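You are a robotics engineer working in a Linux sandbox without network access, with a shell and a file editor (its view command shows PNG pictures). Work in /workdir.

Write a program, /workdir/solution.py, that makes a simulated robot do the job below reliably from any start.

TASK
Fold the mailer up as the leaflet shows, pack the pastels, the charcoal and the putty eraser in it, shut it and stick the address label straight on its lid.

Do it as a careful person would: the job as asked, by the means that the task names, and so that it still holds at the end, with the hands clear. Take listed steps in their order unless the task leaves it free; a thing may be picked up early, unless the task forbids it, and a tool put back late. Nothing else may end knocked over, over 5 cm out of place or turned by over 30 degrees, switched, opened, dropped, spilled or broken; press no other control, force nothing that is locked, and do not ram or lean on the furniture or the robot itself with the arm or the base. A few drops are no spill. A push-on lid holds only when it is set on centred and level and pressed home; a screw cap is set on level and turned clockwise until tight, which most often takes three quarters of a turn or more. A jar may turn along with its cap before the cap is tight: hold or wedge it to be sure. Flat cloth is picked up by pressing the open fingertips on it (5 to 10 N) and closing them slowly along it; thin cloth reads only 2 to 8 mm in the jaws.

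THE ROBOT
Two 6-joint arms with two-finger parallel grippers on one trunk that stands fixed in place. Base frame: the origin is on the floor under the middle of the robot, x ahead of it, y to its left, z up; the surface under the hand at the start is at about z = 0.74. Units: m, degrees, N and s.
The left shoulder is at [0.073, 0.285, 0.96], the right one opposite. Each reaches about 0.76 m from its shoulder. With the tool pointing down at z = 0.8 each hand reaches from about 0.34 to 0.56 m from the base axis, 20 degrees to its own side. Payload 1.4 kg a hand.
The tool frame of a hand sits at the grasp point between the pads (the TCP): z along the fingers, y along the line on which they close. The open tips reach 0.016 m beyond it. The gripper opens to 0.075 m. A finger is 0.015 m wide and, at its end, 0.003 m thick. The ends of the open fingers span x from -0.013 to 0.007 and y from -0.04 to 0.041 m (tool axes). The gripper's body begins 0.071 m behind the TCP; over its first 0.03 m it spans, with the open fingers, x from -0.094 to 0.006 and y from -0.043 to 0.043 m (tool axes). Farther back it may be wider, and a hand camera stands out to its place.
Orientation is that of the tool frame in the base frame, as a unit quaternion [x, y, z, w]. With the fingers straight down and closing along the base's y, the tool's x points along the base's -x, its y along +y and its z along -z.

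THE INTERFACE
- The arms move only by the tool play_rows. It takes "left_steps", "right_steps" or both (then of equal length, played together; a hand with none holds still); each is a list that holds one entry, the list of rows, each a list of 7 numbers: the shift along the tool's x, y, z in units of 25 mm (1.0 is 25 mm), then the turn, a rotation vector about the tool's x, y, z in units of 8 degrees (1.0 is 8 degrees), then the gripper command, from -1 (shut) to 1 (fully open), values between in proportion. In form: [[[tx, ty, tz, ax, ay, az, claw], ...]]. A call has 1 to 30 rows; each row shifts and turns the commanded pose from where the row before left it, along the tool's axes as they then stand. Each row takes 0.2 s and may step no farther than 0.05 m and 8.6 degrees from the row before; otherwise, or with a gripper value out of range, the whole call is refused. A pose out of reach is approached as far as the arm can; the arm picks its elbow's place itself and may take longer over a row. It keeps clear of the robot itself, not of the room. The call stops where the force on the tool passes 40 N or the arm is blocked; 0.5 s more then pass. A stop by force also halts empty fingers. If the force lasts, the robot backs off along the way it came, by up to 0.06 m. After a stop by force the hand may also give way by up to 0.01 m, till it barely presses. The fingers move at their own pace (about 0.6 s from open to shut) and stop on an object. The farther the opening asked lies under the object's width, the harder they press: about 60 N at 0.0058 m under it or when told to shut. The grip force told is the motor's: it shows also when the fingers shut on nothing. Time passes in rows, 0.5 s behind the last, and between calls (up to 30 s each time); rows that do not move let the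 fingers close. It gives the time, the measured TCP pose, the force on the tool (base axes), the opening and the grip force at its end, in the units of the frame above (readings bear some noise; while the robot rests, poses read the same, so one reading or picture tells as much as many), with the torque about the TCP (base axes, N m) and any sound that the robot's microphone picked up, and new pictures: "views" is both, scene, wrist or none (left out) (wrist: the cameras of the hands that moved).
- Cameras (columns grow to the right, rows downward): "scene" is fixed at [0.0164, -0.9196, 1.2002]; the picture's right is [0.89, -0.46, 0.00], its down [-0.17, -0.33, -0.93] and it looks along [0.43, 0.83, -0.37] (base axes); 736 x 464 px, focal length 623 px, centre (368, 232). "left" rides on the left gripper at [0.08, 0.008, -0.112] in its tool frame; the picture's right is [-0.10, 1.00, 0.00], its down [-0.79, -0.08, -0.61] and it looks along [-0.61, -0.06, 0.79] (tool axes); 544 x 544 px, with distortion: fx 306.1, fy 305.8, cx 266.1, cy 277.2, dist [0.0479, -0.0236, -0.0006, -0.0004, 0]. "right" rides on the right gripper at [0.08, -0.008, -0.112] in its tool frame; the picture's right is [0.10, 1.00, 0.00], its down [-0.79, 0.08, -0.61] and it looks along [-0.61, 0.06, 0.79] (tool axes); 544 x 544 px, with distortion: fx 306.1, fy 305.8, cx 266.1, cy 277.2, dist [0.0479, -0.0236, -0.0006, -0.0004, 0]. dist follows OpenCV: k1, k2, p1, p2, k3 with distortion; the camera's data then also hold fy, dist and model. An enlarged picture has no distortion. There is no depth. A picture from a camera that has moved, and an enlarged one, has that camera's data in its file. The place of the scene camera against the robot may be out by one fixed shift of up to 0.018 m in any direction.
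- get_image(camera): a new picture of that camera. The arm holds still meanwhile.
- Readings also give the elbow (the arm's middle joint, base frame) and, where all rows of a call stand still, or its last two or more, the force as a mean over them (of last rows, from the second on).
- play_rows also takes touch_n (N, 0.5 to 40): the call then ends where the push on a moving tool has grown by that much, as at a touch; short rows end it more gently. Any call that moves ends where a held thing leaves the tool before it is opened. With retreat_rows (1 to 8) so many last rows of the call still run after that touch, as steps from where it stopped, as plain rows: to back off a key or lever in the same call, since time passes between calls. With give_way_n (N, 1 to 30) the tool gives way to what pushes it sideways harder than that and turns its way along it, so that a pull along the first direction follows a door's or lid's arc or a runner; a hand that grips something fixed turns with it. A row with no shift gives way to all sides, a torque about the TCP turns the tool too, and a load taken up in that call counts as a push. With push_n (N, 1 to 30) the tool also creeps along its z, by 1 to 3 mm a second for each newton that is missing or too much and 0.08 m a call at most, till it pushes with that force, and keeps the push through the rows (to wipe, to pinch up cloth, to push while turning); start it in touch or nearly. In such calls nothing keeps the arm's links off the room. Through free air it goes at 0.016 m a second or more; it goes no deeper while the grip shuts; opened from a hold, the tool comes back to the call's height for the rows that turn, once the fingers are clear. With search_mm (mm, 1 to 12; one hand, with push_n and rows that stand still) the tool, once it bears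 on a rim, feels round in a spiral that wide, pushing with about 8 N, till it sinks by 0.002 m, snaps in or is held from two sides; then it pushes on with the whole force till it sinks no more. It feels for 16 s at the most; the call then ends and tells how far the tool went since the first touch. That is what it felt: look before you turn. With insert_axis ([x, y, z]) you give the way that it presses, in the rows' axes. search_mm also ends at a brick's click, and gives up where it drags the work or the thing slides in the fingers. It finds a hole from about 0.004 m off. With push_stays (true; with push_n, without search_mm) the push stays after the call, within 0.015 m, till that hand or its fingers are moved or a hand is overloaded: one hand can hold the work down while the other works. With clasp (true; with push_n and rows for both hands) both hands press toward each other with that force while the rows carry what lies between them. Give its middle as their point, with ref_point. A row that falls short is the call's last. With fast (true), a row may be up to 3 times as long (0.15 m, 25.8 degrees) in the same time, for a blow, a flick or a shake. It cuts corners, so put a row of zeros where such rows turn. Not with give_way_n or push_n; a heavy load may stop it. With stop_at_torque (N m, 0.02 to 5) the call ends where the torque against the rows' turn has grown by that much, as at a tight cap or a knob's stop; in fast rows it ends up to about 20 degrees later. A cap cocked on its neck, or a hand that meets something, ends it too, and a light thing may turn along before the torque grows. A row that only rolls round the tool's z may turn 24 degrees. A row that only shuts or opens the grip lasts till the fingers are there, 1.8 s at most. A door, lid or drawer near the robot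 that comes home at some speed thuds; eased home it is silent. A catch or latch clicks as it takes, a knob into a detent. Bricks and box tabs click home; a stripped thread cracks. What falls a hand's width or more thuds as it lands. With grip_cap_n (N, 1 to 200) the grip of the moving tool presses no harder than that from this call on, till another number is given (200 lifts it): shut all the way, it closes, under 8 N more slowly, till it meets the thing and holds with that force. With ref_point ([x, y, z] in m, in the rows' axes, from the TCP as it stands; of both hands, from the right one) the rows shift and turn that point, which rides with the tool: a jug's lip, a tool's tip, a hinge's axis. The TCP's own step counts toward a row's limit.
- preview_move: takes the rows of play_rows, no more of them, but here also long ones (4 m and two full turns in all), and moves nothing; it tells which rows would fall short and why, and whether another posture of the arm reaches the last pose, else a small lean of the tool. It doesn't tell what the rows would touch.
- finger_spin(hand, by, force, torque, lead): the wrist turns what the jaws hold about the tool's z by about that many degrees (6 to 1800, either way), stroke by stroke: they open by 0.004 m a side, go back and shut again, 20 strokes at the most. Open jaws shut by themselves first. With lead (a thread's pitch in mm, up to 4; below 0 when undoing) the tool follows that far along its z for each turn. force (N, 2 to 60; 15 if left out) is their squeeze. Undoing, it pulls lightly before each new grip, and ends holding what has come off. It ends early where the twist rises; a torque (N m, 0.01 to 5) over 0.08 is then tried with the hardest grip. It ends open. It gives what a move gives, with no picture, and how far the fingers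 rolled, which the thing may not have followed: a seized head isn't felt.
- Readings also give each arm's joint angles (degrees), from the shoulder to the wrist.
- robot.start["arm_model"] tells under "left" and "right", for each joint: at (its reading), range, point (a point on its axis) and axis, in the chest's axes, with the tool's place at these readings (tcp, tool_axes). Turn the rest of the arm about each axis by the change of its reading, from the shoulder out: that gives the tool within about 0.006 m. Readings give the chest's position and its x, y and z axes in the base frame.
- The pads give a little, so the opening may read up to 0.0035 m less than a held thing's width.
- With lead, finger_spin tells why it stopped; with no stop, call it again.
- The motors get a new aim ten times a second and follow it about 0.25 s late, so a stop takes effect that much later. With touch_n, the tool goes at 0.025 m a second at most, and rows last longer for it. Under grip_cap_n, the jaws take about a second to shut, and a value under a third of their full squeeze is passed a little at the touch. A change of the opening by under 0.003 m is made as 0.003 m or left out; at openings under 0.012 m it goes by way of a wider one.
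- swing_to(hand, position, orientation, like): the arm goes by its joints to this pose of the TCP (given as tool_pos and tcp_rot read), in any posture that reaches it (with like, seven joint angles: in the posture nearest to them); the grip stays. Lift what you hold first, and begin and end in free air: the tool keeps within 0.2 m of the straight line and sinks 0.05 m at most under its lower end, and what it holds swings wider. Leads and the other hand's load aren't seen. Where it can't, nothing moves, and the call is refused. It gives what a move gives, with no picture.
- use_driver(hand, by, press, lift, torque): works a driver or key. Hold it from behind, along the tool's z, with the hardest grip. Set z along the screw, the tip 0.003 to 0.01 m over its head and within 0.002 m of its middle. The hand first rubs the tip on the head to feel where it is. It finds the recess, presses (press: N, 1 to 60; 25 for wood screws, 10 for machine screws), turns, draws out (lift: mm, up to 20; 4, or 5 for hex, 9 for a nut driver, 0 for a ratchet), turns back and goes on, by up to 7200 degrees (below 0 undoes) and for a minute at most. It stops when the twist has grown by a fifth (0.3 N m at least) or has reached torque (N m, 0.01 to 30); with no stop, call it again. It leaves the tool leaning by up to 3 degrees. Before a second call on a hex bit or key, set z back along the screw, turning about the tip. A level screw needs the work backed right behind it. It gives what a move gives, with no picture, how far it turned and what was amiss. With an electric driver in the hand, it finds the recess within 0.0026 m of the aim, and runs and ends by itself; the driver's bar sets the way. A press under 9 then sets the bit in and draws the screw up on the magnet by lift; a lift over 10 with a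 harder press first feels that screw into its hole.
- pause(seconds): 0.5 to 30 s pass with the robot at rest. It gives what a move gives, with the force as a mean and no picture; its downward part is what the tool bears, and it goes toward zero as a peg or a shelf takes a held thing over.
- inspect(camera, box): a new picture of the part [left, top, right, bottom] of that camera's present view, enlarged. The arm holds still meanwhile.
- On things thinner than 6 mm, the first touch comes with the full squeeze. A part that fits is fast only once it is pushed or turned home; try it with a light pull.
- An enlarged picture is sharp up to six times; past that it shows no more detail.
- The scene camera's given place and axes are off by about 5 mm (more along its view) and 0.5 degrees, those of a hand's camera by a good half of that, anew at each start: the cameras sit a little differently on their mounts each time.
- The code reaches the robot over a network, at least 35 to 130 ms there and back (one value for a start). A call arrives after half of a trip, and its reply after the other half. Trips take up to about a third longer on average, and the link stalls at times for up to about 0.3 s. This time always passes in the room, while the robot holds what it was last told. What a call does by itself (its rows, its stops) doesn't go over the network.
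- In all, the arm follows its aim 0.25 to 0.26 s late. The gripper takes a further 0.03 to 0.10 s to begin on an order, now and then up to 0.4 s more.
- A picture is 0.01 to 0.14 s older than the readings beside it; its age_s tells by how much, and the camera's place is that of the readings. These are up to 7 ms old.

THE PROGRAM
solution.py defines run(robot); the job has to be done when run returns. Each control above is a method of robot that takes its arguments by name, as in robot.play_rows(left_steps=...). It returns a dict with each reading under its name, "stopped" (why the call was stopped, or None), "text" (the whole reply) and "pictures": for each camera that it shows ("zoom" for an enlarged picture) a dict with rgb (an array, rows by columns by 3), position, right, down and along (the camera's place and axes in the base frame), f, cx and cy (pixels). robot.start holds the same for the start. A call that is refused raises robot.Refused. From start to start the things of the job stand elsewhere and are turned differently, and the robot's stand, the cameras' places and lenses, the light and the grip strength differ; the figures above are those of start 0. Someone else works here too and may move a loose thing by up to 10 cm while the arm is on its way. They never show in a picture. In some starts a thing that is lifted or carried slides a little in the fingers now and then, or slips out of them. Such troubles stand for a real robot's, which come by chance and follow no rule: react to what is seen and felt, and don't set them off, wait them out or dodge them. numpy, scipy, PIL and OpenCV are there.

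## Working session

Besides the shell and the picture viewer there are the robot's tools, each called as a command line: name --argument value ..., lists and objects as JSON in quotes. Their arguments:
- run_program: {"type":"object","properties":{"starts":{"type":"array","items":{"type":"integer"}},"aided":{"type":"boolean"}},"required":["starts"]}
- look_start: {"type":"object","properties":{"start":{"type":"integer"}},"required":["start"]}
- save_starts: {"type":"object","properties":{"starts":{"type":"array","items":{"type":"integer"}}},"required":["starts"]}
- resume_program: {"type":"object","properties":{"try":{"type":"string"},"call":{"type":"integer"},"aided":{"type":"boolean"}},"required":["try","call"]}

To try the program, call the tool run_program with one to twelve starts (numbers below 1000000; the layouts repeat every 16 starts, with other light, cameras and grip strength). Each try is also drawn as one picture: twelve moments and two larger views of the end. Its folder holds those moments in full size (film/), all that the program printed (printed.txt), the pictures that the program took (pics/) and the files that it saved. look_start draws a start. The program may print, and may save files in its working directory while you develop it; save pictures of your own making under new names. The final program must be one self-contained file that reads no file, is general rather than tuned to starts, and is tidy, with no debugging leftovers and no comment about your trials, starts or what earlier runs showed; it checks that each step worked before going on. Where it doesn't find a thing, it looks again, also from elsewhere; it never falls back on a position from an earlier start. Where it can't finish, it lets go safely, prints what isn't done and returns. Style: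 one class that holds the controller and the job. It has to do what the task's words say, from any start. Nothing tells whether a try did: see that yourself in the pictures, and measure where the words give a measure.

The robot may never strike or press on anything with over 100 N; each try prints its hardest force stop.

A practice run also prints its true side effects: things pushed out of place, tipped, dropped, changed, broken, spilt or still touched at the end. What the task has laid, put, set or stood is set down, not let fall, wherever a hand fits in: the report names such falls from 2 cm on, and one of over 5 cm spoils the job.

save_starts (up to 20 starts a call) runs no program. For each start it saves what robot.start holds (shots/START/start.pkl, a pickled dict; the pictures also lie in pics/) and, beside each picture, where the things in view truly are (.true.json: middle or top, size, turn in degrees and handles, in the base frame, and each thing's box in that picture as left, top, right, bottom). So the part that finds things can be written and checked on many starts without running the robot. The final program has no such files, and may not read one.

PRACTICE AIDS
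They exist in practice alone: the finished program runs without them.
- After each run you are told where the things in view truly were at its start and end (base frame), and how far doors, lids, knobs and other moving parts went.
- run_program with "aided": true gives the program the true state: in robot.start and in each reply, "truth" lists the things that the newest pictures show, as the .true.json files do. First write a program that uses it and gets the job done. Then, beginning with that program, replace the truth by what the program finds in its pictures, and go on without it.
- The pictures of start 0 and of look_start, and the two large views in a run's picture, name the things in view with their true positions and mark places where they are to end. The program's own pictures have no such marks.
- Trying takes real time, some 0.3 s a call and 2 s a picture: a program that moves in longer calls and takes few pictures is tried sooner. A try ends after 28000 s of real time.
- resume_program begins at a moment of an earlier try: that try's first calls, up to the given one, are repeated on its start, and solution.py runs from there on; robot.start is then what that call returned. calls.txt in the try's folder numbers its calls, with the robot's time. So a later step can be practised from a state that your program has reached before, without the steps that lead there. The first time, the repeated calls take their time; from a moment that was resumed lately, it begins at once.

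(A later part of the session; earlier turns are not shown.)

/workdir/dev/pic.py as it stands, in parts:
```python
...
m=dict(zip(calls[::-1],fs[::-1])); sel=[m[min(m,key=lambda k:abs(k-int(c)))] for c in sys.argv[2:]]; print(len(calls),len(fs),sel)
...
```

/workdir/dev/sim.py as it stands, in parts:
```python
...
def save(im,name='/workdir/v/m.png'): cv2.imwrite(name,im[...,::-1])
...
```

```bash
cd /workdir && cat dev/lid.py dev/dbg.py dev/e.py; cat s.sh f.sh dev/pic.py
```

```text
    # ------------------------------------------------------------ the lid's flaps

    def bending(self, h, grip, angles, rests, weight):
        """The pose in which a hand that pinches a flap of the lid holds the creases at `angles` against their spring."""
        point, R = self.held(grip, **angles)
        creases = [self.crease(name, **angles) for name in ("back", *angles)]
        A = np.array([np.r_[np.cross(C[:3, 0], (point - C[:3, 3]) * MM), C[:3, 0]] for C in creases])
        moments = [0] + [crease_moment(name, angle, rests[name]) for name, angle in angles.items()]
        effort, slack = np.diag([100.0] * 3 + [0.5] * 3), np.diag([0.1] + [1e-4] * len(angles))
        load = np.r_[-weight * UP, 0, 0, 0]
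        wrench = load + effort @ A.T @ np.linalg.solve(A @ effort @ A.T + slack, moments - A @ load)
        return self.pressing(h, point, R, wrench[:3], moment=wrench[3:])

    def between(self, **ends):
        """The states through which the creases pass on their way to these angles."""
        begins = [self.angles.get(name, 0) for name in ends]
        count = int(np.abs(np.subtract(list(ends.values()), begins)).max() / 12) + 2
        return [dict(zip(ends, k)) for k in np.linspace(begins, list(ends.values()), count)[1:]]

    def carry(self, grips, rests, lid, angle, weight=0):
        """Takes pinched flaps of the lid, and the lid by them, to these angles."""
        states = self.between(lid=lid, **{grip.panel: angle for grip in grips.values()})
        self.turning({h: [self.bending(h, grip, {name: state[name] for name in ("lid", grip.panel)},
                                       {"lid": max(rests[0], state["lid"] - 6), grip.panel: rests[1]}, weight)
                          for state in states] for h, grip in grips.items()}, states, speed=0.08, rest=1)
        self.note(list(grips)[0], 'carried')

    def fold_tuck(self):
        self.clamp("left", lean=38)
        self.park("right")
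        grips = {"right": grip_on("tuck", (15, 272), (-0.6, -1), (1, 0))}
        self.pinch("right", grips["right"], 75, tuck=36)
        self.carry(grips, (self.angles["lid"], 0), -32, 112)
        self.dwell("right", 'bent')
        self.carry(grips, (-6, 68), -3, 73)
        self.release("right")
        self.angles.update(lid=-3, tuck=66)
        self.side_view("right", lid=(-60, 20), tuck=(0, 120))
        require(self.angles["tuck"] > 45, "the tuck flap isn't folded")

    def fold_wing(self, h):
        """One finger pushes the wing round while the other comes to back the lid, and the two squeeze the fold."""
        s, name = SIDE[h], "wing" + h[0].upper()
        R = rx(-2) @ ry(s * 62) @ down(90 - 90 * s)

        def fork(wing, lid, back, off=0.0, pushing=False):
            P = panel_poses({**self.angles, "lid": lid, name: wing})[name]
            point = apply(P, np.array([s * 129, 192, -off]) * MM) / MM
            gap = np.clip(61 + back - point[1], 0, 75)
            force = P[:3, 2] * (1, wing < 90, 0) * crease_moment(name, wing) / (42 * MM) * pushing
            return self.pressing(h, point, R, force, np.array([-7.5, s * gap / 2, 16]) * MM), gap

        self.clamp(OTHER[h], lean=25 if h == "left" else 38)
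        self.side_view(h, lid=(-45, 15))
        start = fork(0, self.angles["lid"], -99, off=24)[0]
        self.glide({h: shifted(start, self.mailer[:3, :3] @ (s * 55, 0, 25) * MM)}, jaws=0)
        self.move({h: start}, rest=1)
        way = [(12, self.angles["lid"], -99), (20, 6, -30), (40, 7, -15), (60, 4, 5), (78, 2, 18), (95, 0, 18), (112, 0, 10),
               (128, 0, 3), (140, 0, 0), (151, 0, 0)]
        path, gaps = zip(*(fork(*row, pushing=True) for row in way))
        self.turning({h: path}, [{name: wing, "lid": lid} for wing, lid, _ in way], jaws=list(gaps), speed=0.04, rest=2)
        self.dwell(h, 'squeezed')
        way = [(135, 0, 3), (115, 0, 8), (95, 0, 12), (75, 0, 12)]
        path, gaps = zip(*(fork(*row) for row in way))
        self.turning({h: path}, [{name: max(wing, 92), "lid": lid} for wing, lid, _ in way], jaws=list(gaps), speed=0.06)
        self.move({h: shifted(self.goal[h], self.mailer[:3, :3] @ (s * 60, 0, 20) * MM)})
        self.note(h, 'free')
        self.park(h)
        self.side_view(h, lid=(-30, 15), **{name: (0, 120)})
        require(self.angles[name] > 82, f"the lid's {h} wing isn't folded in")

    def spot(self, panel, place, off=0.0, **angles):
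        """A place (mm) on a panel's outer face, and the way into the panel there."""
        P = panel_poses({**self.angles, **angles})[panel]
        return apply(P, np.array([*place, -3 - off]) * MM) / MM, P[:3, 2]

    def tuck_in(self):
        """One hand presses the lid down while the other bends the tuck flap in behind the front wall."""
        on_lid, tuck_spot, rest = rx(-6) @ ry(-35) @ down(180), (-7, 284), self.angles["tuck"]

        def on_tuck(lid):
            return rx(np.interp(lid, (-15, 45), (20, 50))) @ ry(25) @ down(0)

        def lever(lid):
            return np.interp(lid, (18, 42), (55, 35))

        def bending(tuck):
            return PANELS["tuck"].stiffness * (tuck - rest) / (40 * MM)

        def pusher(lid, tuck):
            point, normal = self.spot("tuck", tuck_spot, 3, lid=lid, tuck=tuck)
            return self.pressing("right", point, on_tuck(lid), normal * bending(tuck))

        def backer(lid, tuck):
            point, normal = self.spot("lid", (7, 130 + lever(lid)), lid=lid)
            moment = 0.33 - bending(tuck) * (30 + 114 * np.cos(np.radians(tuck))) * MM
            return self.pressing("left", point, on_lid, normal * moment / (lever(lid) * MM))

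        def bend(lid, tuck, harder=0.0):
            states = self.between(lid=lid, tuck=tuck)
            self.turning({"left": [shifted(backer(**state), -harder * MM * UP) for state in states],
                          "right": [pusher(**state) for state in states]}, states, speed=0.03, rest=2)
            self.note("left", 'tuck%d' % lid)
            self.note("right", 'tuck')

        self.release(*HANDS)
        self.side_view("right", lid=(-30, 70))
        lid = self.angles["lid"]
        self.glide({"right": self.at(self.spot("tuck", tuck_spot, 30)[0] + (30, -10, 25), on_tuck(lid))}, jaws=0)
        self.move({"right": [self.at(self.spot("tuck", tuck_spot, off)[0], on_tuck(lid)) for off in (25, 6)]}, speed=0.08, rest=1)
        states = self.between(lid=max(18, lid + 4), tuck=rest + 8)
        self.turning({"right": [pusher(**state) for state in states]}, states, speed=0.05, rest=1)
        self.note("right", 'lowered')
        over = self.spot("lid", (7, 130 + lever(self.angles["lid"])), 18)[0]
        self.glide({"left": self.at(over + (-110, 0, 50), on_lid)}, jaws=0)
        self.move({"left": self.at(over, on_lid)}, rest=1)
        self.move({"left": backer(**states[-1])}, speed=0.04, rest=1)
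        self.note("left", 'backed')
        bend(42, rest + 14)
        self.locate("right", lid=(20, 70))
        bend(43, 115)
        for harder in (0, 4, 8):
            bend(66, 115, harder)
            self.locate("left", lid=(20, 85))
            if self.angles["lid"] > 64:
                break
        require(self.angles["lid"] > 62, "the tuck flap doesn't go in")
        bend(68, 102, harder)
        self.move({"right": self.hand("right") @ pose((0, 0, -20 * MM)),
                   "left": self.pressing("left", self.tip("left"), on_lid, -11 * UP)}, speed=0.04)
        self.note("left", 'tucked')
        self.move({"right": self.at((10, -75, 140), on_tuck(0))})

    def shut(self):
        if self.angles["lid"] < 72:
            self.tuck_in()
        R, states = rx(27) @ ry(25) @ down(0), [dict(lid=lid, tuck=171 - 0.9 * lid) for lid in (66, 75, 85, 90)]
        self.glide({"right": self.at((0, -25, 135), R)}, jaws=0)
        self.turning({"right": [self.pressing("right", self.spot("lid", (-7, 222), **state)[0], R, -5 * UP) for state in states]},
                     states, speed=0.05)
        self.note("right", 'down')
        self.move({"right": self.pressing("right", self.tip("right"), R, -18 * UP)}, speed=0.04, rest=3)
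        self.note("right", 'home')
        self.lift_off(*(h for h in HANDS if self.tip(h)[2] < 150), height=150)
        self.park("left")
        self.angles.update(lid=91.5, tuck=88, wingL=92, wingR=92)
        self.side_view("right", lid=(0, 95))
        require(self.angles["lid"] > 86, "the lid doesn't stay shut")
        self.lock(back=90.5, lid=91, tuck=88, wingL=92, wingR=92)

import pickle, os, time, traceback, glob
np.set_printoptions(precision=3, suppress=True, linewidth=200)
LOG=open('log.txt','w')
def log(*a): print(*a,file=LOG,flush=True)
SHORT={'front wall':'front','back wall':'back','lid':'lid','tuck flap':'tuck'}
for _s,_t in(('left','L'),('right','R')):
    for _a,_b in(('front ear','fear'),('back ear','bear'),('outer wall','outer'),('wall top','top'),('inner wall','inner'),('lid wing','wing')): SHORT[f'{_s} {_a}']=_b+_t
def fm(v,n=1): return ','.join(f'{x:.{n}f}' for x in v)
WATCH={}; LAST=[99,99]; SNAP={}; PEEK={}; STEP={}; STOP=[]
class Counted:
    def __init__(s,robot,n=0): s.r=robot; s.n=n; s.start=robot.start; s.Refused=robot.Refused; s.truth=robot.start.get('truth',[])
    def __getattr__(s,k):
        def f(**kw):
            s.n+=1
            r=getattr(s.r,k)(**kw)
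            if 'truth' in r: s.truth=r['truth']
            for t in s.truth:
                n=SHORT.get(t['name'][7:])
                if n in WATCH and 'now' in t and abs(t['now']-WATCH[n])>0.9:
                    WATCH[n]=t['now']; log('   ~',s.n,n,t['now'],'<'.join(f.name for f in traceback.extract_stack()[::-1][2:5]))
            if k!='preview_move':
                ex=[l for l in r['text'].split('\n') if not l.startswith(('left_','right_','chest','t:','left joints','right joints','taken')) and 'times; it has' not in l and 'stops so far' not in l and l.strip()]
                if ex or r['stopped']: log('   #',s.n,k,r['stopped'] or '',' | '.join(ex)[:260])
            elif 'short' in r['text']: log('   #',s.n,'preview',r['text'][-230:].replace('\n',' '))
            return r
        return f
class Dbg(Job):
    def ck(s,tag):
        d={k:v for k,v in s.__dict__.items() if k!='robot'}; d['reply']={k:v for k,v in s.reply.items() if k!='pictures'}
        pickle.dump((s.robot.n,d),open(f'ck_{tag}.pkl','wb'))
    def note(s,h,tag,local=(0,0,TIP)):
        s.show(h,tag,local); s.ck('c%d'%s.robot.n)
        if tag in PEEK:
            for g in HANDS:
                v=s.look(g); s.seen(v,fit_mailer(v,s.mailer,s.angles,PEEK[tag],['wingL','wingR']),PEEK[tag])
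        if tag in SNAP: s.snap(*SNAP.pop(tag))
        if tag in STOP: raise SystemError(tag)
    def starting(s,i,name):
        log('=====',i,name,'call',s.robot.n,'t',s.reply['t'],time.strftime('%H:%M:%S')); s.ck(str(i))
        if i>=LAST[0]: raise SystemError('last')
    def troubled(s,e):
        log(s.robot.n,'TROUBLE',str(e)[:160],[f"{f.name}:{f.lineno}" for f in traceback.extract_tb(e.__traceback__)][1:]); LAST[1]-=1
        if LAST[1]<0: raise SystemError('troubles')
    def say(s,*a): log(s.robot.n,*a)
    def sighted(s,name,T,score):
        t=thing(s,name); log(s.robot.n,'SIGHT',name,'%.2f'%score,fm([*T[:2,3]*1000,yaw_of(T)],0),t and 'true '+fm([*np.array(t['centre'])*1000,t['yaw'],t['tilt']],0))
    def seen(s,view,fit,doubt):
        tr=s.ang(); m=s.tm()
        d=dict(view.__dict__); d.pop('votes',0)
        pickle.dump(dict(view={k:(v.astype('f2') if k in('colour','chroma','teal','grey') else v) for k,v in d.items()},mailer=s.mailer,angles=dict(s.angles),doubt=doubt,true=tr,tm=m),open(f'view_{s.robot.n:03d}.pkl','wb'))
        if not fit: log(s.robot.n,'SEE',view.hand[0],'no fit'); return
        mv=inv(s.mailer)@fit.mailer; e=inv(s.tpose())@fit.mailer if m else np.eye(4)
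        log(s.robot.n,'SEE',view.hand[0],'%.2f/%d'%(fit.share,sum(fit.shown.values())),'mv',fm([*mv[:2,3]*1000,yaw_of(mv)]),'err',fm([*e[:2,3]*1000,yaw_of(e)],0),' '.join(f"{k}={v:.0f}"+(f"({tr[k]:.0f})" if k in tr and abs(tr[k]-v)>2 else '') for k,v in fit.angles.items() if k in doubt or (k in tr and abs(tr[k]-v)>3)))
    def turning(s,paths,states,**o):
        n=STEP.get(len(states),0) if len(states[0])==3 else 0
        if not n: return Job.turning(s,paths,states,**o)
        for i in range(0,len(states),n):
            Job.turning(s,{h:p[i:i+n] for h,p in paths.items()},states[i:i+n],**{k:(v[i:i+n] if isinstance(v,list) else v) for k,v in o.items()})
            h=list(paths)[0]; s.note(h,'st%d'%(i//n),(0,SIDE[h]*s.gap(h)/2,TIP))
            if 'st%d'%(i//n) in STOP: raise Unfinished('stop')
    def tpose(s):
        m=s.tm(); return flat_pose(m['centre'][0],m['centre'][1],m['yaw'])
    def follow(s):
        "truth-aided update of mailer pose and angles"
        s.take(s.robot.play_rows(left_steps=[[[0,0,0,0,0,0,s.opening['left']/37.5-1]]],views='scene'))
        T=s.tpose()
        if 'off' not in s.__dict__: s.off=s.mailer@inv(T)
        s.mailer=s.off@T; s.angles.update(s.ang())
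    def ang(s):
        return {SHORT[t['name'][7:]]:t['now'] for t in s.robot.truth if 'moves' in t and t['name'][7:] in SHORT}
    def tm(s):
        for t in s.robot.truth:
            if t['name']=='mailer': return t
    def mm(s,m):
        if not m: return ''
        t=f"M({m['centre'][0]},{m['centre'][1]},{m['centre'][2]},{m['yaw']},t{m['tilt']}) "
        if t==s.__dict__.get('_m'): return ''
        s._m=t; return t
    def tr(s):
        m=s.tm(); old=s.__dict__.setdefault('_a',{}); new={k:v for k,v in sorted(s.ang().items()) if abs(v-old.get(k,0))>0.7}; old.update(new)
        return s.mm(m)+' '.join(f'{k}={v:.0f}' for k,v in new.items())
    def show(s,h,tag='',local=(0,0,TIP)):
        T=s.hand(h); M=inv(s.mailer); p=apply(M@T,local)*1000; g=apply(M@s.goal[h],local)*1000
        log(s.robot.n,tag,h[0],'p',fm(p),'d',fm(g-p,0),'F',fm(M[:3,:3]@s.force(h),0),'g%.0f'%(s.gap(h)*1000),s.tr())
    def snap(s,at=(0,0,0.04),w=0.16):
        sc=s.scene; v=apply(s.mailer,at)-sc['position']; z=v@sc['along']; c=np.array([v@sc['right'],v@sc['down']])/z*sc['f']+[sc['cx'],sc['cy']]; k=w*sc['f']/z
        s.robot.inspect(camera='scene',box=[int(max(0,c[0]-k*1.58)),int(max(0,c[1]-k)),int(min(736,c[0]+k*1.58)),int(min(464,c[1]+k))]); log(s.robot.n,'snap',s.tr())
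def begin(robot,ck=None):
    if ck is None:
        j=Dbg(Counted(robot)); j.scene={k:v for k,v in robot.start['pictures']['scene'].items() if k!='rgb'}; return j
    n,d=pickle.load(open(glob.glob(f'/workdir/runs/{ck[0]}*/ck_{ck[1]}.pkl')[0],'rb')); j=Dbg.__new__(Dbg); j.carrier=None; j.adrift=set(); j.__dict__.update(d); j.robot=Counted(robot,n); return j
def run(robot):
    try: exp(robot)
    except Exception as e: log("EXC",repr(e)[:200],[f"{f.name}:{f.lineno}" for f in traceback.extract_tb(e.__traceback__)][1:])
def ori(az,tx=0,ty=0):
    "mailer-frame orientation: camera side toward azimuth az, then top leaned by tx toward +x, ty toward +y"
    z=-unit([np.tan(np.radians(tx)),np.tan(np.radians(ty)),1]); ax=np.cross((0,0,-1),z); n=np.linalg.norm(ax)
    R=aim((0,0,-1),(np.cos(np.radians(az)),np.sin(np.radians(az)),0))
    return (turn(ax/n,np.degrees(np.arcsin(n))) if n>1e-9 else np.eye(3))@R
def wz(j,h,local=POINT,w=50):
    c=apply(inv(j.mount[h]),local); u,v=c[:2]/c[2]*306+(266,277)
    j.robot.inspect(camera=h,box=[int(max(0,u-w)),int(max(0,v-w)),int(min(544,u+w)),int(min(544,v+w))])
def cheat(j):
    m=j.tm(); j.mailer=flat_pose(m['centre'][0],m['centre'][1],m['yaw'])
def cs(t): return np.cos(np.radians(t)),np.sin(np.radians(t))
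def refind(j,h):
    v=j.look(h); T,H,share=fit_blank(v,j.mailer); T=v.T@T; j.mailer=flat_pose(T[0,3],T[1,3],yaw_of(T)); log('refind %.2f'%share,fm(T[:3,3]*1000),'%.1f'%yaw_of(T),j.tr())
def thing(j,name):
    for t in j.robot.truth:
        if t['name']==name: return t
def lab(j,tag,name='label'):
    t=thing(j,name); log(j.robot.n,tag,t and {k:v for k,v in t.items() if k not in('name','box')})
def preview(j,h,Ts):
    q,m=any_inverse(j.chain[h],j.errors[h],Ts[0])
    if m<1: return 'ik'
    qs=list(np.linspace(j.aimed[h],q,11)[1:])
    for T in Ts[1:]: qs.append(inverse(j.chain[h],j.errors[h],T,qs[-1])[0])
    t=j.robot.r.preview_move(**{h+'_steps':[j.rows(h,qs,[40]*len(qs))]})['text']
    return t

def resume(robot,*ck):
    j=begin(robot,ck); j.robot.truth=robot.start.get('truth',[]); return j
def exp(robot):
    j=resume(robot,'093_start23','3'); LAST[:]=6,2; WATCH['front']=0
    j.run(3)
#!/bin/bash
for d in runs/$1_*; do echo "== $d: $(tail -1 $d/printed.txt | cut -c1-70)"; awk '/=====/{s=$2} /TROUBLE|EXC|on lid/{print "  ["s"] "$0}' $d/log.txt | sed 's/, .require:[0-9]*.//' | ./f.sh 190; done
#!/bin/bash
sed 's/play_rows  //; s/hand out of reach, approached as far as the arm can: row [0-9]* (//; s/the arm would meet the robot.s //; s/M([^)]*,t0) //; s/; the commanded pose is now the measured one//g; s/(the readings are from after the stop)//g' | cut -c1-${1:-140}
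"pic.py run call... : montage of the pictures taken at these get_image calls"
import sys,glob,re,os
sys.path.insert(0,'/workdir/dev'); from mont import mont
d=glob.glob(f'/workdir/runs/{sys.argv[1]}')[0]
calls=[int(l.split()[0].strip(':.')) for l in open(d+'/calls.txt') if 'get_image' in l]
fs=sorted((f for f in glob.glob(d+'/pics/*.png') if not os.path.basename(f).startswith('000')),key=lambda f:int(os.path.basename(f).split('_')[0]))
m=dict(zip(calls[::-1],fs[::-1])); sel=[m[min(m,key=lambda k:abs(k-int(c)))] for c in sys.argv[2:]]; print(len(calls),len(fs),sel)
mont(sel,'/workdir/v/m.png',3,400)
```

```bash
cd /workdir && awk '/===== 11/,/===== 12/' runs/093_start12/log.txt | ./f.sh 170 | head -40; echo; awk '/===== 11/,/===== 12/' runs/093_start15/log.txt | ./f.sh 170 | head -50; grep -h "SIGHT putty" runs/093_*/log.txt | awk '{print $5}' | tr '\n' ' '
```

```text
===== 11 pack the putty eraser call 405 t 979.8 04:45:31
407 SIGHT putty eraser 0.26 345,-457,175 true 231,-408,756,-85,0
409 SIGHT putty eraser 0.40 225,-415,-100 true 231,-408,756,-85,0
411 SIGHT putty eraser 0.15 641,-414,-2 true 231,-408,756,-85,0
413 SIGHT putty eraser 0.16 335,-465,176 true 231,-408,756,-85,0
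415 SIGHT putty eraser 0.89 219,-412,-85 true 231,-408,756,-85,0
419 SIGHT putty eraser 0.00 247,-390,-92 true 231,-408,756,-85,0
419 TROUBLE the putty eraser isn't where it was seen ['pack:1730', 'pick:1713', 'require:693']
425 SEE r 0.78/306 mv -0.5,0.0,0.1 err 3,-6,-1 lid=-24 topR=86(90) innerR=93(89)
427 SIGHT putty eraser 0.26 352,-458,176 true 231,-408,756,-85,0
429 SIGHT putty eraser 0.39 224,-411,-70 true 231,-408,756,-85,0
431 SIGHT putty eraser 0.16 634,-468,147 true 231,-408,756,-85,0
433 SIGHT putty eraser 0.26 325,-452,-86 true 231,-408,756,-85,0
435 SIGHT putty eraser 0.88 219,-412,-85 true 231,-408,756,-85,0
439 SIGHT putty eraser -0.27 226,-417,-76 true 231,-408,756,-85,0
439 TROUBLE the putty eraser isn't where it was seen ['pack:1730', 'pick:1713', 'require:693']
445 SEE r 0.79/307 mv -0.2,-0.6,0.1 err 3,-7,-1 lid=-24 topR=86(90) innerR=93(89)
447 SIGHT putty eraser 0.27 354,-459,177 true 231,-408,756,-85,0
449 SIGHT putty eraser 0.39 225,-415,-105 true 231,-408,756,-85,0
451 SIGHT putty eraser 0.16 643,-416,-2 true 231,-408,756,-85,0
453 SIGHT putty eraser 0.27 329,-452,-86 true 231,-408,756,-85,0
455 SIGHT putty eraser 0.87 219,-411,-85 true 231,-408,756,-85,0
459 SIGHT putty eraser -0.27 226,-417,-76 true 231,-408,756,-85,0
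459 TROUBLE the putty eraser isn't where it was seen ['pack:1730', 'pick:1713', 'require:693']
465 SEE r 0.79/305 mv -0.0,0.2,-0.0 err 3,-7,-1 lid=-24 topR=86(90) innerR=93(89)
467 SIGHT putty eraser 0.27 353,-458,175 true 231,-408,756,-85,0
469 SIGHT putty eraser 0.37 225,-412,-105 true 231,-408,756,-85,0
471 SIGHT putty eraser 0.16 633,-464,147 true 231,-408,756,-85,0
473 SIGHT putty eraser 0.25 327,-453,-85 true 231,-408,756,-85,0
475 SIGHT putty eraser 0.89 219,-412,-86 true 231,-408,756,-85,0
479 SIGHT putty eraser -0.21 225,-416,-80 true 231,-408,756,-85,0
479 TROUBLE the putty eraser isn't where it was seen ['pack:1730', 'pick:1713', 'require:693']
485 SEE r 0.78/307 mv 0.2,-0.3,0.0 err 3,-7,-1 lid=-24 topR=86(90) innerR=93(89)

===== 11 pack the putty eraser call 398 t 960.9 04:44:38
400 SIGHT putty eraser 0.23 383,-388,-172 true 245,-356,756,-79,0
402 SIGHT putty eraser 0.95 236,-357,-78 true 245,-356,756,-79,0
406 SIGHT putty eraser 0.04 257,-370,-81 true 308,-370,756,-78,0
406 TROUBLE the putty eraser isn't where it was seen ['pack:1730', 'pick:1713', 'require:693']
412 SEE r 0.81/309 mv -0.3,-0.1,0.0 err -2,-8,0 lid=-23 topR=86(90) innerR=93(90)
414 SIGHT putty eraser 0.24 346,-393,-174 true 308,-370,756,-78,0
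416 SIGHT putty eraser 0.94 299,-370,-77 true 308,-370,756,-78,0
420 SIGHT putty eraser 0.83 304,-372,-76 true 308,-370,756,-78,0
427 gripped r p 371.8,-93.4,8.0 d 2,4,2 F 1,4,-0 g46 
   # 428 play_rows stopped in row 5 (right hand): the held thing left the tool stopped in row 5 (right hand): the held thing left the tool
429 TROUBLE the putty eraser isn't in the fingers ['pack:1737', 'check_hold:1735', 'require:693']
   # 430 play_rows stopped in row 7 (right hand): the force on the tool passed its limit at 40 N  stopped in row 7 (right hand): the force on the tool passed its limit at
430 TROUBLE stopped in row 7 (right hand): the force on the tool passed its limit at 40 N  ['let_go:1871', 'move:811', 'after_halt:824', 'require:693']
438 SEE r 0.80/290 mv -0.8,0.6,-0.1 err -3,-7,0 lid=-24 topR=86(90) innerR=93(90)
440 SIGHT putty eraser 0.25 384,-389,-173 true 318,-373,756,-80,0
442 SIGHT putty eraser 0.94 308,-374,-80 true 318,-373,756,-80,0
446 SIGHT putty eraser 0.79 312,-374,-80 true 318,-373,756,-80,0
453 gripped r p 377.4,-82.6,8.3 d -1,0,1 F 0,1,-0 g46 
456 over r p 44.8,-6.5,104.0 d 2,-1,0 F 4,-5,-0 g46 
461 set r p 47.6,-6.4,7.3 d 2,-0,0 F -2,1,-0 g46 
465 SEE r 0.82/293 mv 0.9,-0.2,0.2 err -2,-8,0 lid=-23 topR=86(90) innerR=93(90)
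467 SIGHT putty eraser 0.62 387,-48,-180 true 397,-48,751,0,0
===== 12 fold the tuck flap call 467 t 1066.6 04:46:05
0.20 0.84 0.80 0.59 0.32 0.94 0.83 0.59 0.26 0.40 0.15 0.16 0.89 0.00 0.26 0.39 0.16 0.26 0.88 -0.27 0.27 0.39 0.16 0.27 0.87 -0.27 0.27 0.37 0.16 0.25 0.89 -0.21 0.23 0.95 0.04 0.24 0.94 0.83 0.25 0.94 0.79 0.62 0.90 0.86 0.60 0.91 0.90 0.67 0.78 0.79 0.66 0.27 0.90 0.75 0.56 0.41 0.91 0.77 0.63 0.86 0.77 0.59 0.29 0.92 0.80 0.62 
```

```bash
cd /workdir && python3 dev/pic.py 093_start12 409 415 419 && cp v/m.png v/m1.png && python3 dev/pic.py 093_start15 406 420 446 && python3 -c "
from PIL import Image
a=Image.open('v/m1.png');b=Image.open('v/m.png');c=Image.new('RGB',(a.width,a.height+b.height));c.paste(a,(0,0));c.paste(b,(0,a.height));c.save('v/m.png')"
```

```text
81 81 ['/workdir/runs/093_start12/pics/459_right.png', '/workdir/runs/093_start12/pics/465_right.png', '/workdir/runs/093_start12/pics/470_right.png']
100 100 ['/workdir/runs/093_start15/pics/455_right.png', '/workdir/runs/093_start15/pics/470_right.png', '/workdir/runs/093_start15/pics/496_right.png']
```

View /workdir/v/m.png

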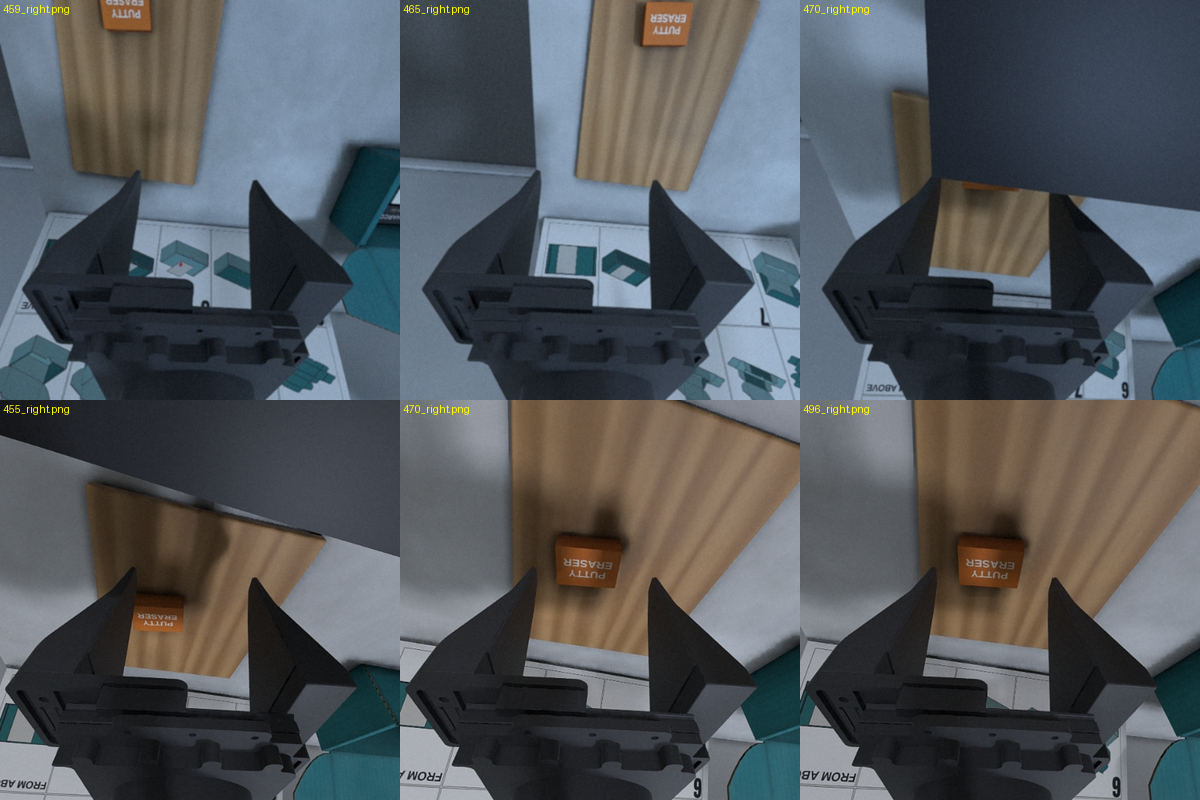

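```bash
cd /workdir && cat dev/t13.py; cat dev/t11.py; cat dev/ed.py; awk '/===== 16/,0' runs/093_start15/log.txt | ./f.sh 170 | head -30;  awk '/===== 16/,0' runs/093_start10/log.txt | ./f.sh 220 | head -14; grep -h "slip \|label off" runs/093_*/log.txt
```

```text
exec(open('/workdir/dev/dry.py').read())
import pickle,itertools
rows=pickle.load(open('/workdir/dev/body.pkl','rb')); bad=np.array([r['bad'] for r in rows]); T=np.array([r['T'] for r in rows]); G=np.array([r['g'] for r in rows])
pts=[(x,y,z,0) for x in range(-100,121,20) for y in range(-60,61,20) for z in range(-200,1,20)]+[(x,y,z,s) for x in (-50,-25,0) for y in (0,) for z in (-70,-40,-10) for s in(-1,1)]
def feat(T,G,pt,box):
    x,y,z,s=pt; loc=np.c_[np.full(len(G),x*MM),y*MM+s*G/2,np.full(len(G),z*MM),np.ones(len(G))]; P=np.einsum('nij,nj->ni',T,loc); fr,top,ym=box
    return np.sqrt(np.maximum(P[:,0]-fr,0)**2+np.maximum(P[:,2]-top,0)**2+np.maximum(P[:,1]-ym,0)**2)
boxes=list(itertools.product((0.06,0.1,0.125,0.15),(0.825,0.86,0.9,0.95,2),(0.285,0.32,0.36,0.4,9)))
C=[];K=[]
for pt in pts:
    for b in boxes:
        c=feat(T,G,pt,b); t=c[~bad].min(); C.append(c[bad]<t); K.append((pt,b,t))
C=np.array(C); Cf=C.astype('f4'); top=np.argsort(-C.sum(1))[:1500]
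U=(1-Cf[top])@Cf.T+Cf[top].sum(1)[:,None]; i,j=np.unravel_index(U.argmax(),U.shape); sel=[top[i],j]; print(U.max(),bad.sum())
left=~(C[sel[0]]|C[sel[1]])
for _ in range(2):
    k=(C&left).sum(1).argmax(); print((C[k]&left).sum()); sel.append(k); left&=~C[k]
M=[K[k] for k in sel]; print(M); pickle.dump(M,open('/workdir/dev/bodym.pkl','wb'))
d=pickle.load(open('/workdir/runs/085_start9/ck_1.pkl','rb'))[1]
for y in (.33,.38):
  for px,p,r in ((-4,46,-30),(-4,40,-38),(6,46,-46),(6,40,-46),(6,36,-46),(14,46,-54),(14,40,-54)):
    out=[]
    for a in (0,-8,-16):
        m=[]
        for yy,z,g in ((-35,70,50),(-45,22,50),(-46,14,50),(-37,0,50),(-37,10,0)):
            H=flat_pose(.283,y,-90,FEEDER)@hand_at(np.array([px,yy,z])*MM,rx(p)@rz(a)@ry(r)@down(0),CORNER)
            Tr=forward(d['chain']['left'],any_inverse(d['chain']['left'],d['errors']['left'],H)[0])[0]
            m.append(min(1000*(feat(Tr[None],np.array([g*MM]),pt,b)[0]-t) for pt,b,t in M))
        out.append(' '.join('%3.0f'%k for k in m))
    print(y,px,p,r,' | '.join(out))
__name__='x'
exec(open('/workdir/dev/dry.py').read().split('def require(*a)')[0]); old=fit_label
exec(open('/workdir/dev/prints_new.py').read())
import json,glob,pickle
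def load(f,h,mount,gap):
    p=json.load(open(f[:-4]+'.json')); p['rgb']=cv2.imread(f)[...,::-1]; v=make_view(p)
    hide(v,[apply(inv(mount),k) for k in hand_hulls(gap)],6); return v
ims=[]
def draw(v,Ts):
    im=np.clip(v.colour[...,::-1],0,255).astype('u1').copy()
    for T,c in Ts:
        if T is not None: cv2.polylines(im,[project(v,apply(inv(v.T)@T,np.array([(-38,-57,0),(38,-57,0),(38,57,0),(-38,57,0)])*MM)).astype('i4')],True,c,1)
    ims.append(im[100:420,100:420])
if len(sys.argv)<2:
  for s,x,tip in ((10,.294,(-4.4,-38.9,3.1)),(26,.294,(-4.3,-38.7,2.6)),(15,.286,(-4.2,-38.8,2.6)),(9,.34,(-4.5,-38.2,2.5))):
    d=pickle.load(open(f'/workdir/runs/092_start{s}/ck_1.pkl','rb'))[1]
    f=sorted(glob.glob(f'/workdir/runs/092_start{s}/pics/*_left.png'))[-4]
    v=load(f,'left',d['mount']['left'],.05); near=np.interp(x,(.29,.335),(1,0))
    H=hand_at(np.array(tip)*MM,rx(46-6*near)@rz(-18*near)@ry(-30-8*near)@down(0),CORNER); v.T=H@d['mount']['left']
    T=fit_label(v,np.eye(4),np.array([10*MM]*3+[0.04]*3))
    print(s,T is not None and (np.round(apply(inv(T)@H,CORNER)*1000,1),np.round(np.degrees(untwist(T)[3:]),1))); draw(v,[(np.eye(4),(0,0,255)),(T,(0,255,0))])
  cv2.imwrite('/workdir/v/m.png',np.hstack(ims))
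else:
  for r in sorted(glob.glob('/workdir/runs/08[5]_*')+glob.glob('/workdir/runs/079_*')):
    m=re.search(r'(\d+) slip (.*)',open(r+'/log.txt').read())
    if not m: continue
    n=int(m[1]); ck=min((k for k in glob.glob(r+'/ck_c*.pkl') if int(re.search(r'_c(\d+)',k)[1])>n),key=lambda k:int(re.search(r'_c(\d+)',k)[1]))
    d=pickle.load(open(ck,'rb'))[1]; j=Job.__new__(Job); j.__dict__.update(d)
    cam=j.facing((200,20,260),(13,10,85))@j.mount['right']
    fs=[f for f in sorted(glob.glob(r+'/pics/*_right.png')) if np.linalg.norm(json.load(open(f[:-4]+'.json'))['position']-cam[:3,3])<0.04]
    v=load(fs[2],'right',j.mount['right'],.075); v.T=cam
    H=j.mailer@pose(np.array([11,-25,72+92])*MM,rx(-54.5)); sp=np.array([5*MM,5*MM,1.5*MM,0.04,0.02,0.12]); mid=pose((0,37*MM,0))
    a=old(v,H); b=fit_label(v,H@mid,sp,free=84); e=inv(H)@b@inv(mid) if b is not None else np.eye(4)
    print(r[-11:],len(fs),a is not None and (np.round(a[:2,3]*1000,1),round(yaw_of(a),1)),np.round(e[:3,3]*1000,1),round(yaw_of(e),1), 'empty:',fit_label(SimpleNamespace(**{**load(fs[1],'right',j.mount['right'],.075).__dict__,'T':cam}),H@mid,sp,free=84) is not None); draw(v,[(H@mid,(0,0,255)),(b,(0,255,0))])
  cv2.imwrite('/workdir/v/m.png',np.vstack([np.hstack(ims[:4]),np.hstack(ims[4:8])]))
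def sub(f,a,b,n=1):
    s=open('/workdir/dev/'+f).read(); assert s.count(a)==n,(f,a,s.count(a)); open('/workdir/dev/'+f,'w').write(s.replace(a,b))
def redef(f,name,new):
    import re
    s=open('/workdir/dev/'+f).read(); m=re.search(r'^( *)def '+name+r'\(.*?(?=^\n+(?:\1(?:def |# --)|\S)|\Z)',s,re.S|re.M); assert m,name
    open('/workdir/dev/'+f,'w').write(s[:m.start()]+new.strip('\n')+'\n'+s[m.end():])
===== 16 lay the label on the lid call 544 t 1306.8 04:54:50
546 SEE r 0.89/189 mv 2.9,1.7,-0.0 err -1,-8,1 topR=86(90) innerR=93(90)
558 SEE r 0.73/288 mv -3.4,-4.0,0.3 err 0,-7,0 topR=86(90) innerR=93(90)
560 SEE r 0.79/278 mv 0.5,-2.8,-0.1 err 1,-10,0 topR=86(90) innerR=93(90)
561 SIGHT label -0.10 447,47,-137 true 298,380,815,-90,0
563 SIGHT label 0.90 286,380,-90 true 298,380,815,-90,0
566 label off [-1.7    1.416  1.106]
568 at label l p -306.7,-201.3,75.2 d -1,4,1 F 2,-1,2 g50 
570 label pinched l p -302.6,-201.2,92.0 d -5,0,-6 F -6,-5,6 g3 
   # 571 play_rows stopped in row 7 (left hand): the held thing left the tool stopped in row 7 (left hand): the held thing left the tool
576 TROUBLE the label isn't in the fingers ['stick_label:1839', 'lay_label:1808', 'require:693']
586 SEE r 0.79/324 mv -0.1,3.5,0.2 err 1,-7,0 topR=86(90) innerR=93(90)
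588 SEE r 0.71/276 mv -2.2,-3.6,-0.2 err -1,-10,0 topR=86(90) innerR=93(90)
589 SIGHT label -0.14 377,90,-98 true 340,343,918,-178,88
591 SIGHT label 0.60 465,405,-88 true 371,347,815,162,180
593 SIGHT label 0.41 341,337,-108 true 371,347,815,162,180
595 SIGHT label 0.57 490,383,-88 true 371,347,815,162,180
597 SIGHT label 0.24 475,361,-119 true 371,347,815,162,180
599 SIGHT label 0.43 343,353,-108 true 371,347,815,162,180
601 SIGHT label 0.42 350,372,-110 true 371,347,815,162,180
601 TROUBLE the label can't be found ['stick_label:1838', 'take_label:1782', 'find_label:1770', 'search:939']
605 SEE r 0.78/326 mv 2.1,3.2,0.3 err 1,-7,0 topR=86(90) innerR=93(90)
607 SEE r 0.73/275 mv 2.0,-2.7,-0.2 err 3,-10,0 topR=86(90) innerR=93(90)
608 SIGHT label -0.10 448,45,-137 true 371,347,815,162,180
610 SIGHT label 0.60 464,404,-88 true 371,347,815,162,180
612 SIGHT label 0.41 342,337,-108 true 371,347,815,162,180
614 SIGHT label 0.56 493,379,-88 true 371,347,815,162,180
616 SIGHT label 0.24 475,362,-119 true 371,347,815,162,180
618 SIGHT label 0.43 344,357,-108 true 371,347,815,162,180
620 SIGHT label 0.43 350,372,-110 true 371,347,815,162,180
===== 16 lay the label on the lid call 520 t 1341.5 04:57:36
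522 SEE r 0.89/190 mv 1.4,-0.4,-0.2 err -2,-4,-0 
534 SEE r 0.72/279 mv -5.1,-1.3,-0.3 err -0,-1,-0 
536 SEE r 0.74/276 mv 1.5,-2.3,-0.1 err 1,-4,-0 
537 SIGHT label -0.09 451,47,-137 true 298,330,815,-90,0
539 SIGHT label 0.91 294,330,-90 true 298,330,815,-90,0
   # 541 left row 1: body; short by 0.012 m and 0.0 degrees)
541 TROUBLE an arm fell short of its aim ['stick_label:1838', 'take_label:1784', 'move:811', 'after_halt:829', 'require:693']
549 SEE r 0.77/324 mv -1.4,3.7,0.0 err 0,0,-0 
551 SEE r 0.73/274 mv 1.7,-3.4,0.0 err 2,-3,-0 
552 SIGHT label -0.09 451,46,-137 true 298,330,815,-90,0
554 SIGHT label 0.92 294,330,-90 true 298,330,815,-90,0
   # 556 left row 1: body; short by 0.008 m and 0.0 degrees)
   # 557 left row 1: body; short by 0.012 m and 0.0 degrees)
496 label off [-2.337 -1.745  1.722]
504 slip [0.567 1.564 1.078] 1.6472506535868083
566 label off [-1.7    1.416  1.106]
488 label off [-2.47  -1.79   1.682]
499 slip [-0.553  0.937  0.996] 0.6154748244232577
512 label off [-2.571  1.028  2.645]
521 slip [-5.164  2.559  3.042] 2.643007335961123
489 label off [-2.327 -1.4    1.262]
497 slip [2.748 3.264 1.61 ] 3.698952654811306
517 label off [-3.396 -1.187  1.296]
525 slip [-3.005  0.708  1.455] 2.585892471516981
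510 label off [-3.712  2.295  2.03 ]
518 slip [-4.575  4.246  2.71 ] -0.11186779766535458
476 label off [-3.712  0.825  2.584]
485 slip [-1.658  0.173  1.554] 2.453996626702192
511 label off [-1.934 -1.527  2.376]
520 slip [-5.221  5.075  2.824] 5.325070539528241
```

```bash
cd /workdir && python3 dev/pic.py 093_start15 576 566 589 && cp v/m.png v/m1.png && python3 dev/pic.py 093_start9 520 511 && python3 -c "
from PIL import Image
a=Image.open('v/m1.png');b=Image.open('v/m.png');c=Image.new('RGB',(a.width,a.height+b.height));c.paste(a,(0,0));c.paste(b,(0,a.height));c.save('v/m.png')"; grep -l "left the tool" runs/09[23]_*/log.txt | while read f; do echo $f; awk '/=====/{s=$2} /left the tool/{print "  ["s"] "$2,$7,$8}' $f | tr '\n' ' '; echo; done
```

```text
100 100 ['/workdir/runs/093_start15/pics/631_right.png', '/workdir/runs/093_start15/pics/621_left.png', '/workdir/runs/093_start15/pics/645_right.png']
73 73 ['/workdir/runs/093_start9/pics/574_right.png', '/workdir/runs/093_start9/pics/564_left.png']
runs/092_start9/log.txt
  [] 38 9 (left 
runs/093_start1/log.txt
  [2] 53 9 (left 
runs/093_start10/log.txt
  [9] 335 1 (right 
runs/093_start15/log.txt
  [11] 428 5 (right   [16] 571 7 (left 
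runs/093_start19/log.txt
  [16] 494 8 (left 
runs/093_start5/log.txt
  [13] 431 26 (right 
```

View /workdir/v/m.png

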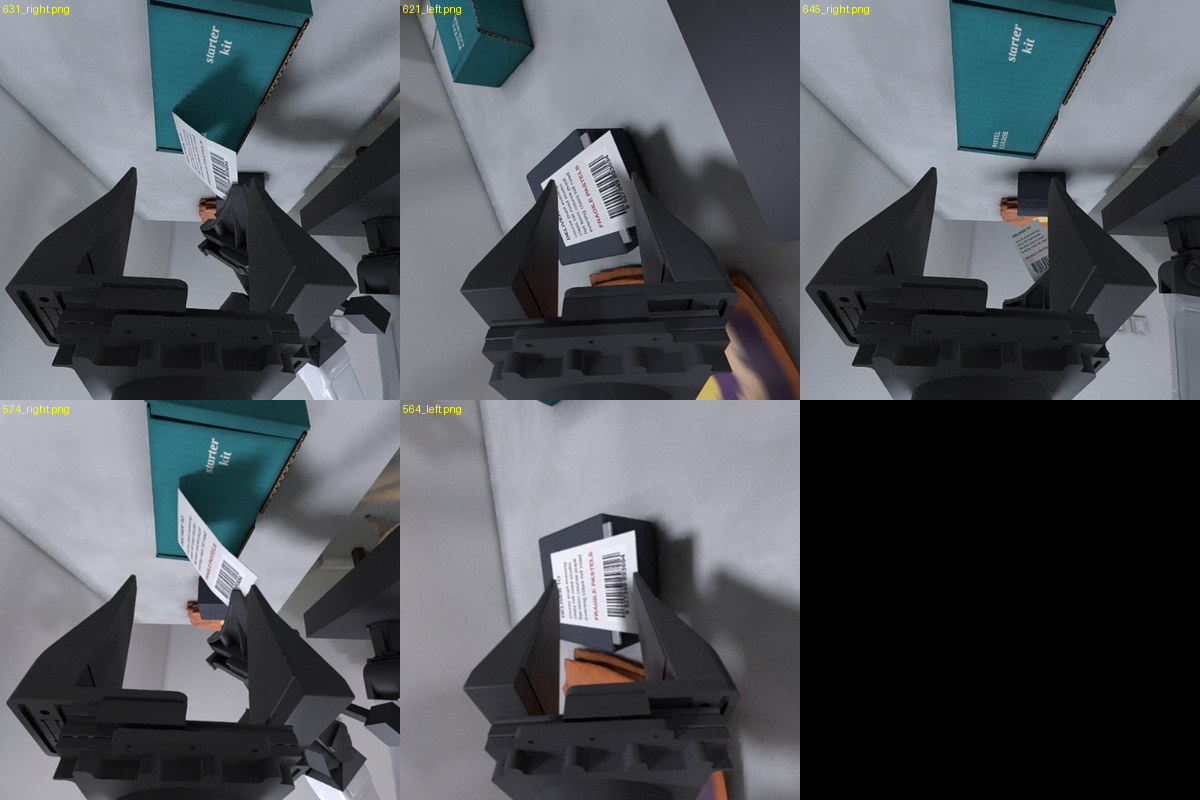

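```bash
cd /workdir && cat dev/t8.py dev/dry.py
```

```text
"full dry run on layouts: t8.py first last layouts..."
__name__='x'; exec(open('/workdir/dev/t3.py').read()); exec(open('/workdir/dev/items.py').read())
LAB=[(.348,.33),(.348,.48),(.348,.28),(.398,.43),(.348,.43),(.298,.38),(.348,.43),(.448,.33),(.398,.43),(.348,.38),(.298,.33),(.398,.38),(.298,.38),(.398,.38),(.448,.43),(.298,.38)]
import os
a,b=map(int,sys.argv[1:3])
for s in map(int,sys.argv[3:]) if sys.argv[3:] else range(16):
    def f(j):
        j.L=LAB[s]; j.IT=IT[s]; j.home=None
        for i in range(1,b+1):
            if i==a: j.rec=[]
            j.steps()[i][1]()
    print(s,end=' '); trial(f,[tuple(np.round(POSES[s],3).tolist())],lim=dict(margin=4,hands=float(os.environ.get('HANDS',10)),body=float(os.environ.get('BODY',42)),card=float(os.environ.get("CARD",-999)),leaflet=15,feeder=12))
"offline dry run: reach + clearances. usage: from dry import *"
exec(open('/workdir/dev/sim.py').read())
import sys
def log(*a): pass
exec(''.join(open('/workdir/dev/'+f).read() for f in ('prints.py','ctl.py','fold.py','lid.py','fin.py')))
def require(*a): pass
def fit_label(v,T,*a,**k): return T
class Dry(Job):
    def __init__(s,x0,y0,yaw=-90):
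        s.real={h:np.eye(4) for h in HANDS}; Job.__init__(s,SimpleNamespace(start=_s)); s.home=s.mailer=flat_pose(x0,y0,yaw); s.gaps={h:0.075 for h in HANDS}; s.real={}; s.rec=[]; s.loaded={}
        for h in HANDS: s.aimed[h]=PARKED.copy(); s.goal[h]=s.real[h]=s.posed(h,PARKED)
        s.reply=dict(s.reply,stopped=None,text='')
    def note(s,*a): pass
    say=starting=note
    def look(s,h): return None
    def can_reach(s,h,T): return ik(h,T)[1]>4
    def sight(s,h,name,near,**k):
        if name=='label': return flat_pose(*s.L,-90,FEEDER) if h=='left' else s.mailer if 'dabbed' in s.__dict__ else None
        return flat_pose(*s.IT[name],near[2,3])
    def dab(s,*a): s.dabbed=1; Job.dab(s,*a)
    def dwell(s,*a): pass
    def locate(s,*a,**k): return True
    def settle(s,*a,**k): pass
    def turning(s,paths,states,**o):
        for i,st in enumerate(states):
            s.angles.update(st); s.fine=False; s.move({h:p[i] for h,p in paths.items()},**{k:(v[i] if isinstance(v,list) else v) for k,v in o.items()}); s.fine=True
    def hand(s,h): return s.real[h]
    def gap(s,h): return s.gaps[h]
    def pressing(s,h,point,R,force,local=POINT,moment=(0,0,0)):
        T=Job.pressing(s,h,point,R,force,local,moment); s.loaded[id(T)]=(T,s.at(point,R,local)); return T
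    def move(s,paths,speed=0.15,rest=0,jaws=None,**o):
        paths={h:[p] if isinstance(p,np.ndarray) else list(p) for h,p in paths.items()}; n=max(map(len,paths.values()))
        f=sys._getframe(1); names=[]
        while f and f.f_code.co_name not in('<module>','trial'): names.append(f'{f.f_code.co_name}:{f.f_lineno}' if not names or names[-1].startswith(('glide','hover','turning')) else f.f_code.co_name); f=f.f_back
        tag='<'.join(k for k in names if not k.startswith(('glide','hover','turning','<')) and k!='f')
        for i in range(n):
            A=dict(s.real); G=dict(s.goal); B={}
            for h,p in paths.items():
                T=p[min(i,len(p)-1)]; B[h]=s.loaded[id(T)][1] if id(T) in s.loaded else s.real[h] if T is s.goal[h] else T; s.goal[h]=T
                if isinstance(jaws,list): jaws=jaws[-1]
                if jaws is not None: s.gaps[h]=(max(jaws,3) if o.get('grip_cap_n',200)==200 else jaws+14)*MM
            m=max(1,int(max(max(np.linalg.norm(untwist(inv(A[h])@B[h])[:3])/0.03,np.linalg.norm(untwist(inv(A[h])@B[h])[3:])/0.2) for h in B)+0.5))
            m=m if getattr(s,'fine',True) else 1
            for k in range(1,m+1):
                mg={}
                for h in B:
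                    s.real[h]=blend(A[h],B[h],k/m); s.aimed[h],mg[h]=inverse(s.chain[h],s.errors[h],blend(G[h],s.goal[h],k/m),s.aimed[h])
                s.rec.append((tag,dict(s.real),dict(s.gaps),dict(s.aimed),mg,s.mailer,dict(s.angles)))
        return True
def report(j,lim=dict(margin=6,hands=20,body=25,card=3,leaflet=15,feeder=12),skip={}):
    worst={}
    def put(k,tag,v,extra=''):
        if v<lim[k] and ((k,tag) not in worst or v<worst[k,tag][0]): worst[k,tag]=(v,extra)
    for tag,T,g,q,mg,M,ang in j.rec:
        held={}
        for h in mg:
            put('margin',tag,mg[h],h[0]+str(np.round(q[h]).astype(int))); put('body',tag,1000*platform(T[h],g[h]),h[0])
            if 'L' in j.__dict__:
                c=apply(T[h],cloud(g[h]))-(*j.L,TABLE)
                put('leaflet',tag,1000*np.maximum((0.185+0.53*c[:,2]-c[:,0])*0.88,np.maximum(c[:,1]+0.505,c[:,2]-0.265)).min(),h[0]); sc,sr=spheres(h,T[h],q[h]); sc=sc-(*j.L,TABLE); put('leaflet',tag,1000*(np.maximum((0.185+0.53*sc[:,2]-sc[:,0])*0.88,np.maximum(sc[:,1]+0.505,sc[:,2]-0.265))-sr).min(),h[0]+' arm'); put('feeder',tag,1000*(np.abs(c-(0.026,0,0))-(0.06,0.06,0.075)).max(1).min(),h[0])
            for n,d in {} if lim['card']<-99 else to_panels(inv(M)@T[h],g[h],ang,q=q[h],h=h,M=M,skip=[n for n,P in panel_poses(ang).items() if P[2,2]>0.99 or any(k in tag and n.startswith(v) for k,v in skip.items())]).items():
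                if n!='table' and not (d<0 and g[h]<0.004 and h in held.get(n[:5],())): put('card',tag,1000*d,h[0]+' '+n)
        if np.linalg.norm(T['left'][:3,3]-T['right'][:3,3])<0.33: put('hands',tag,1000*between(T['left'],g['left'],T['right'],g['right'],q['left'],q['right']))
    for (k,tag),(v,e) in worst.items(): print(f'   {k} {v:.0f} {tag} {e}')
def trial(fn,places,**kw):
    for p in places:
        j=Dry(*p); print(p)
        try: fn(j)
        except Unfinished as e:
            import traceback; print('   FAIL',e,[f'{f.name}:{f.lineno}' for f in traceback.extract_tb(e.__traceback__)[2:-2]])
        report(j,**kw)
    return j
```

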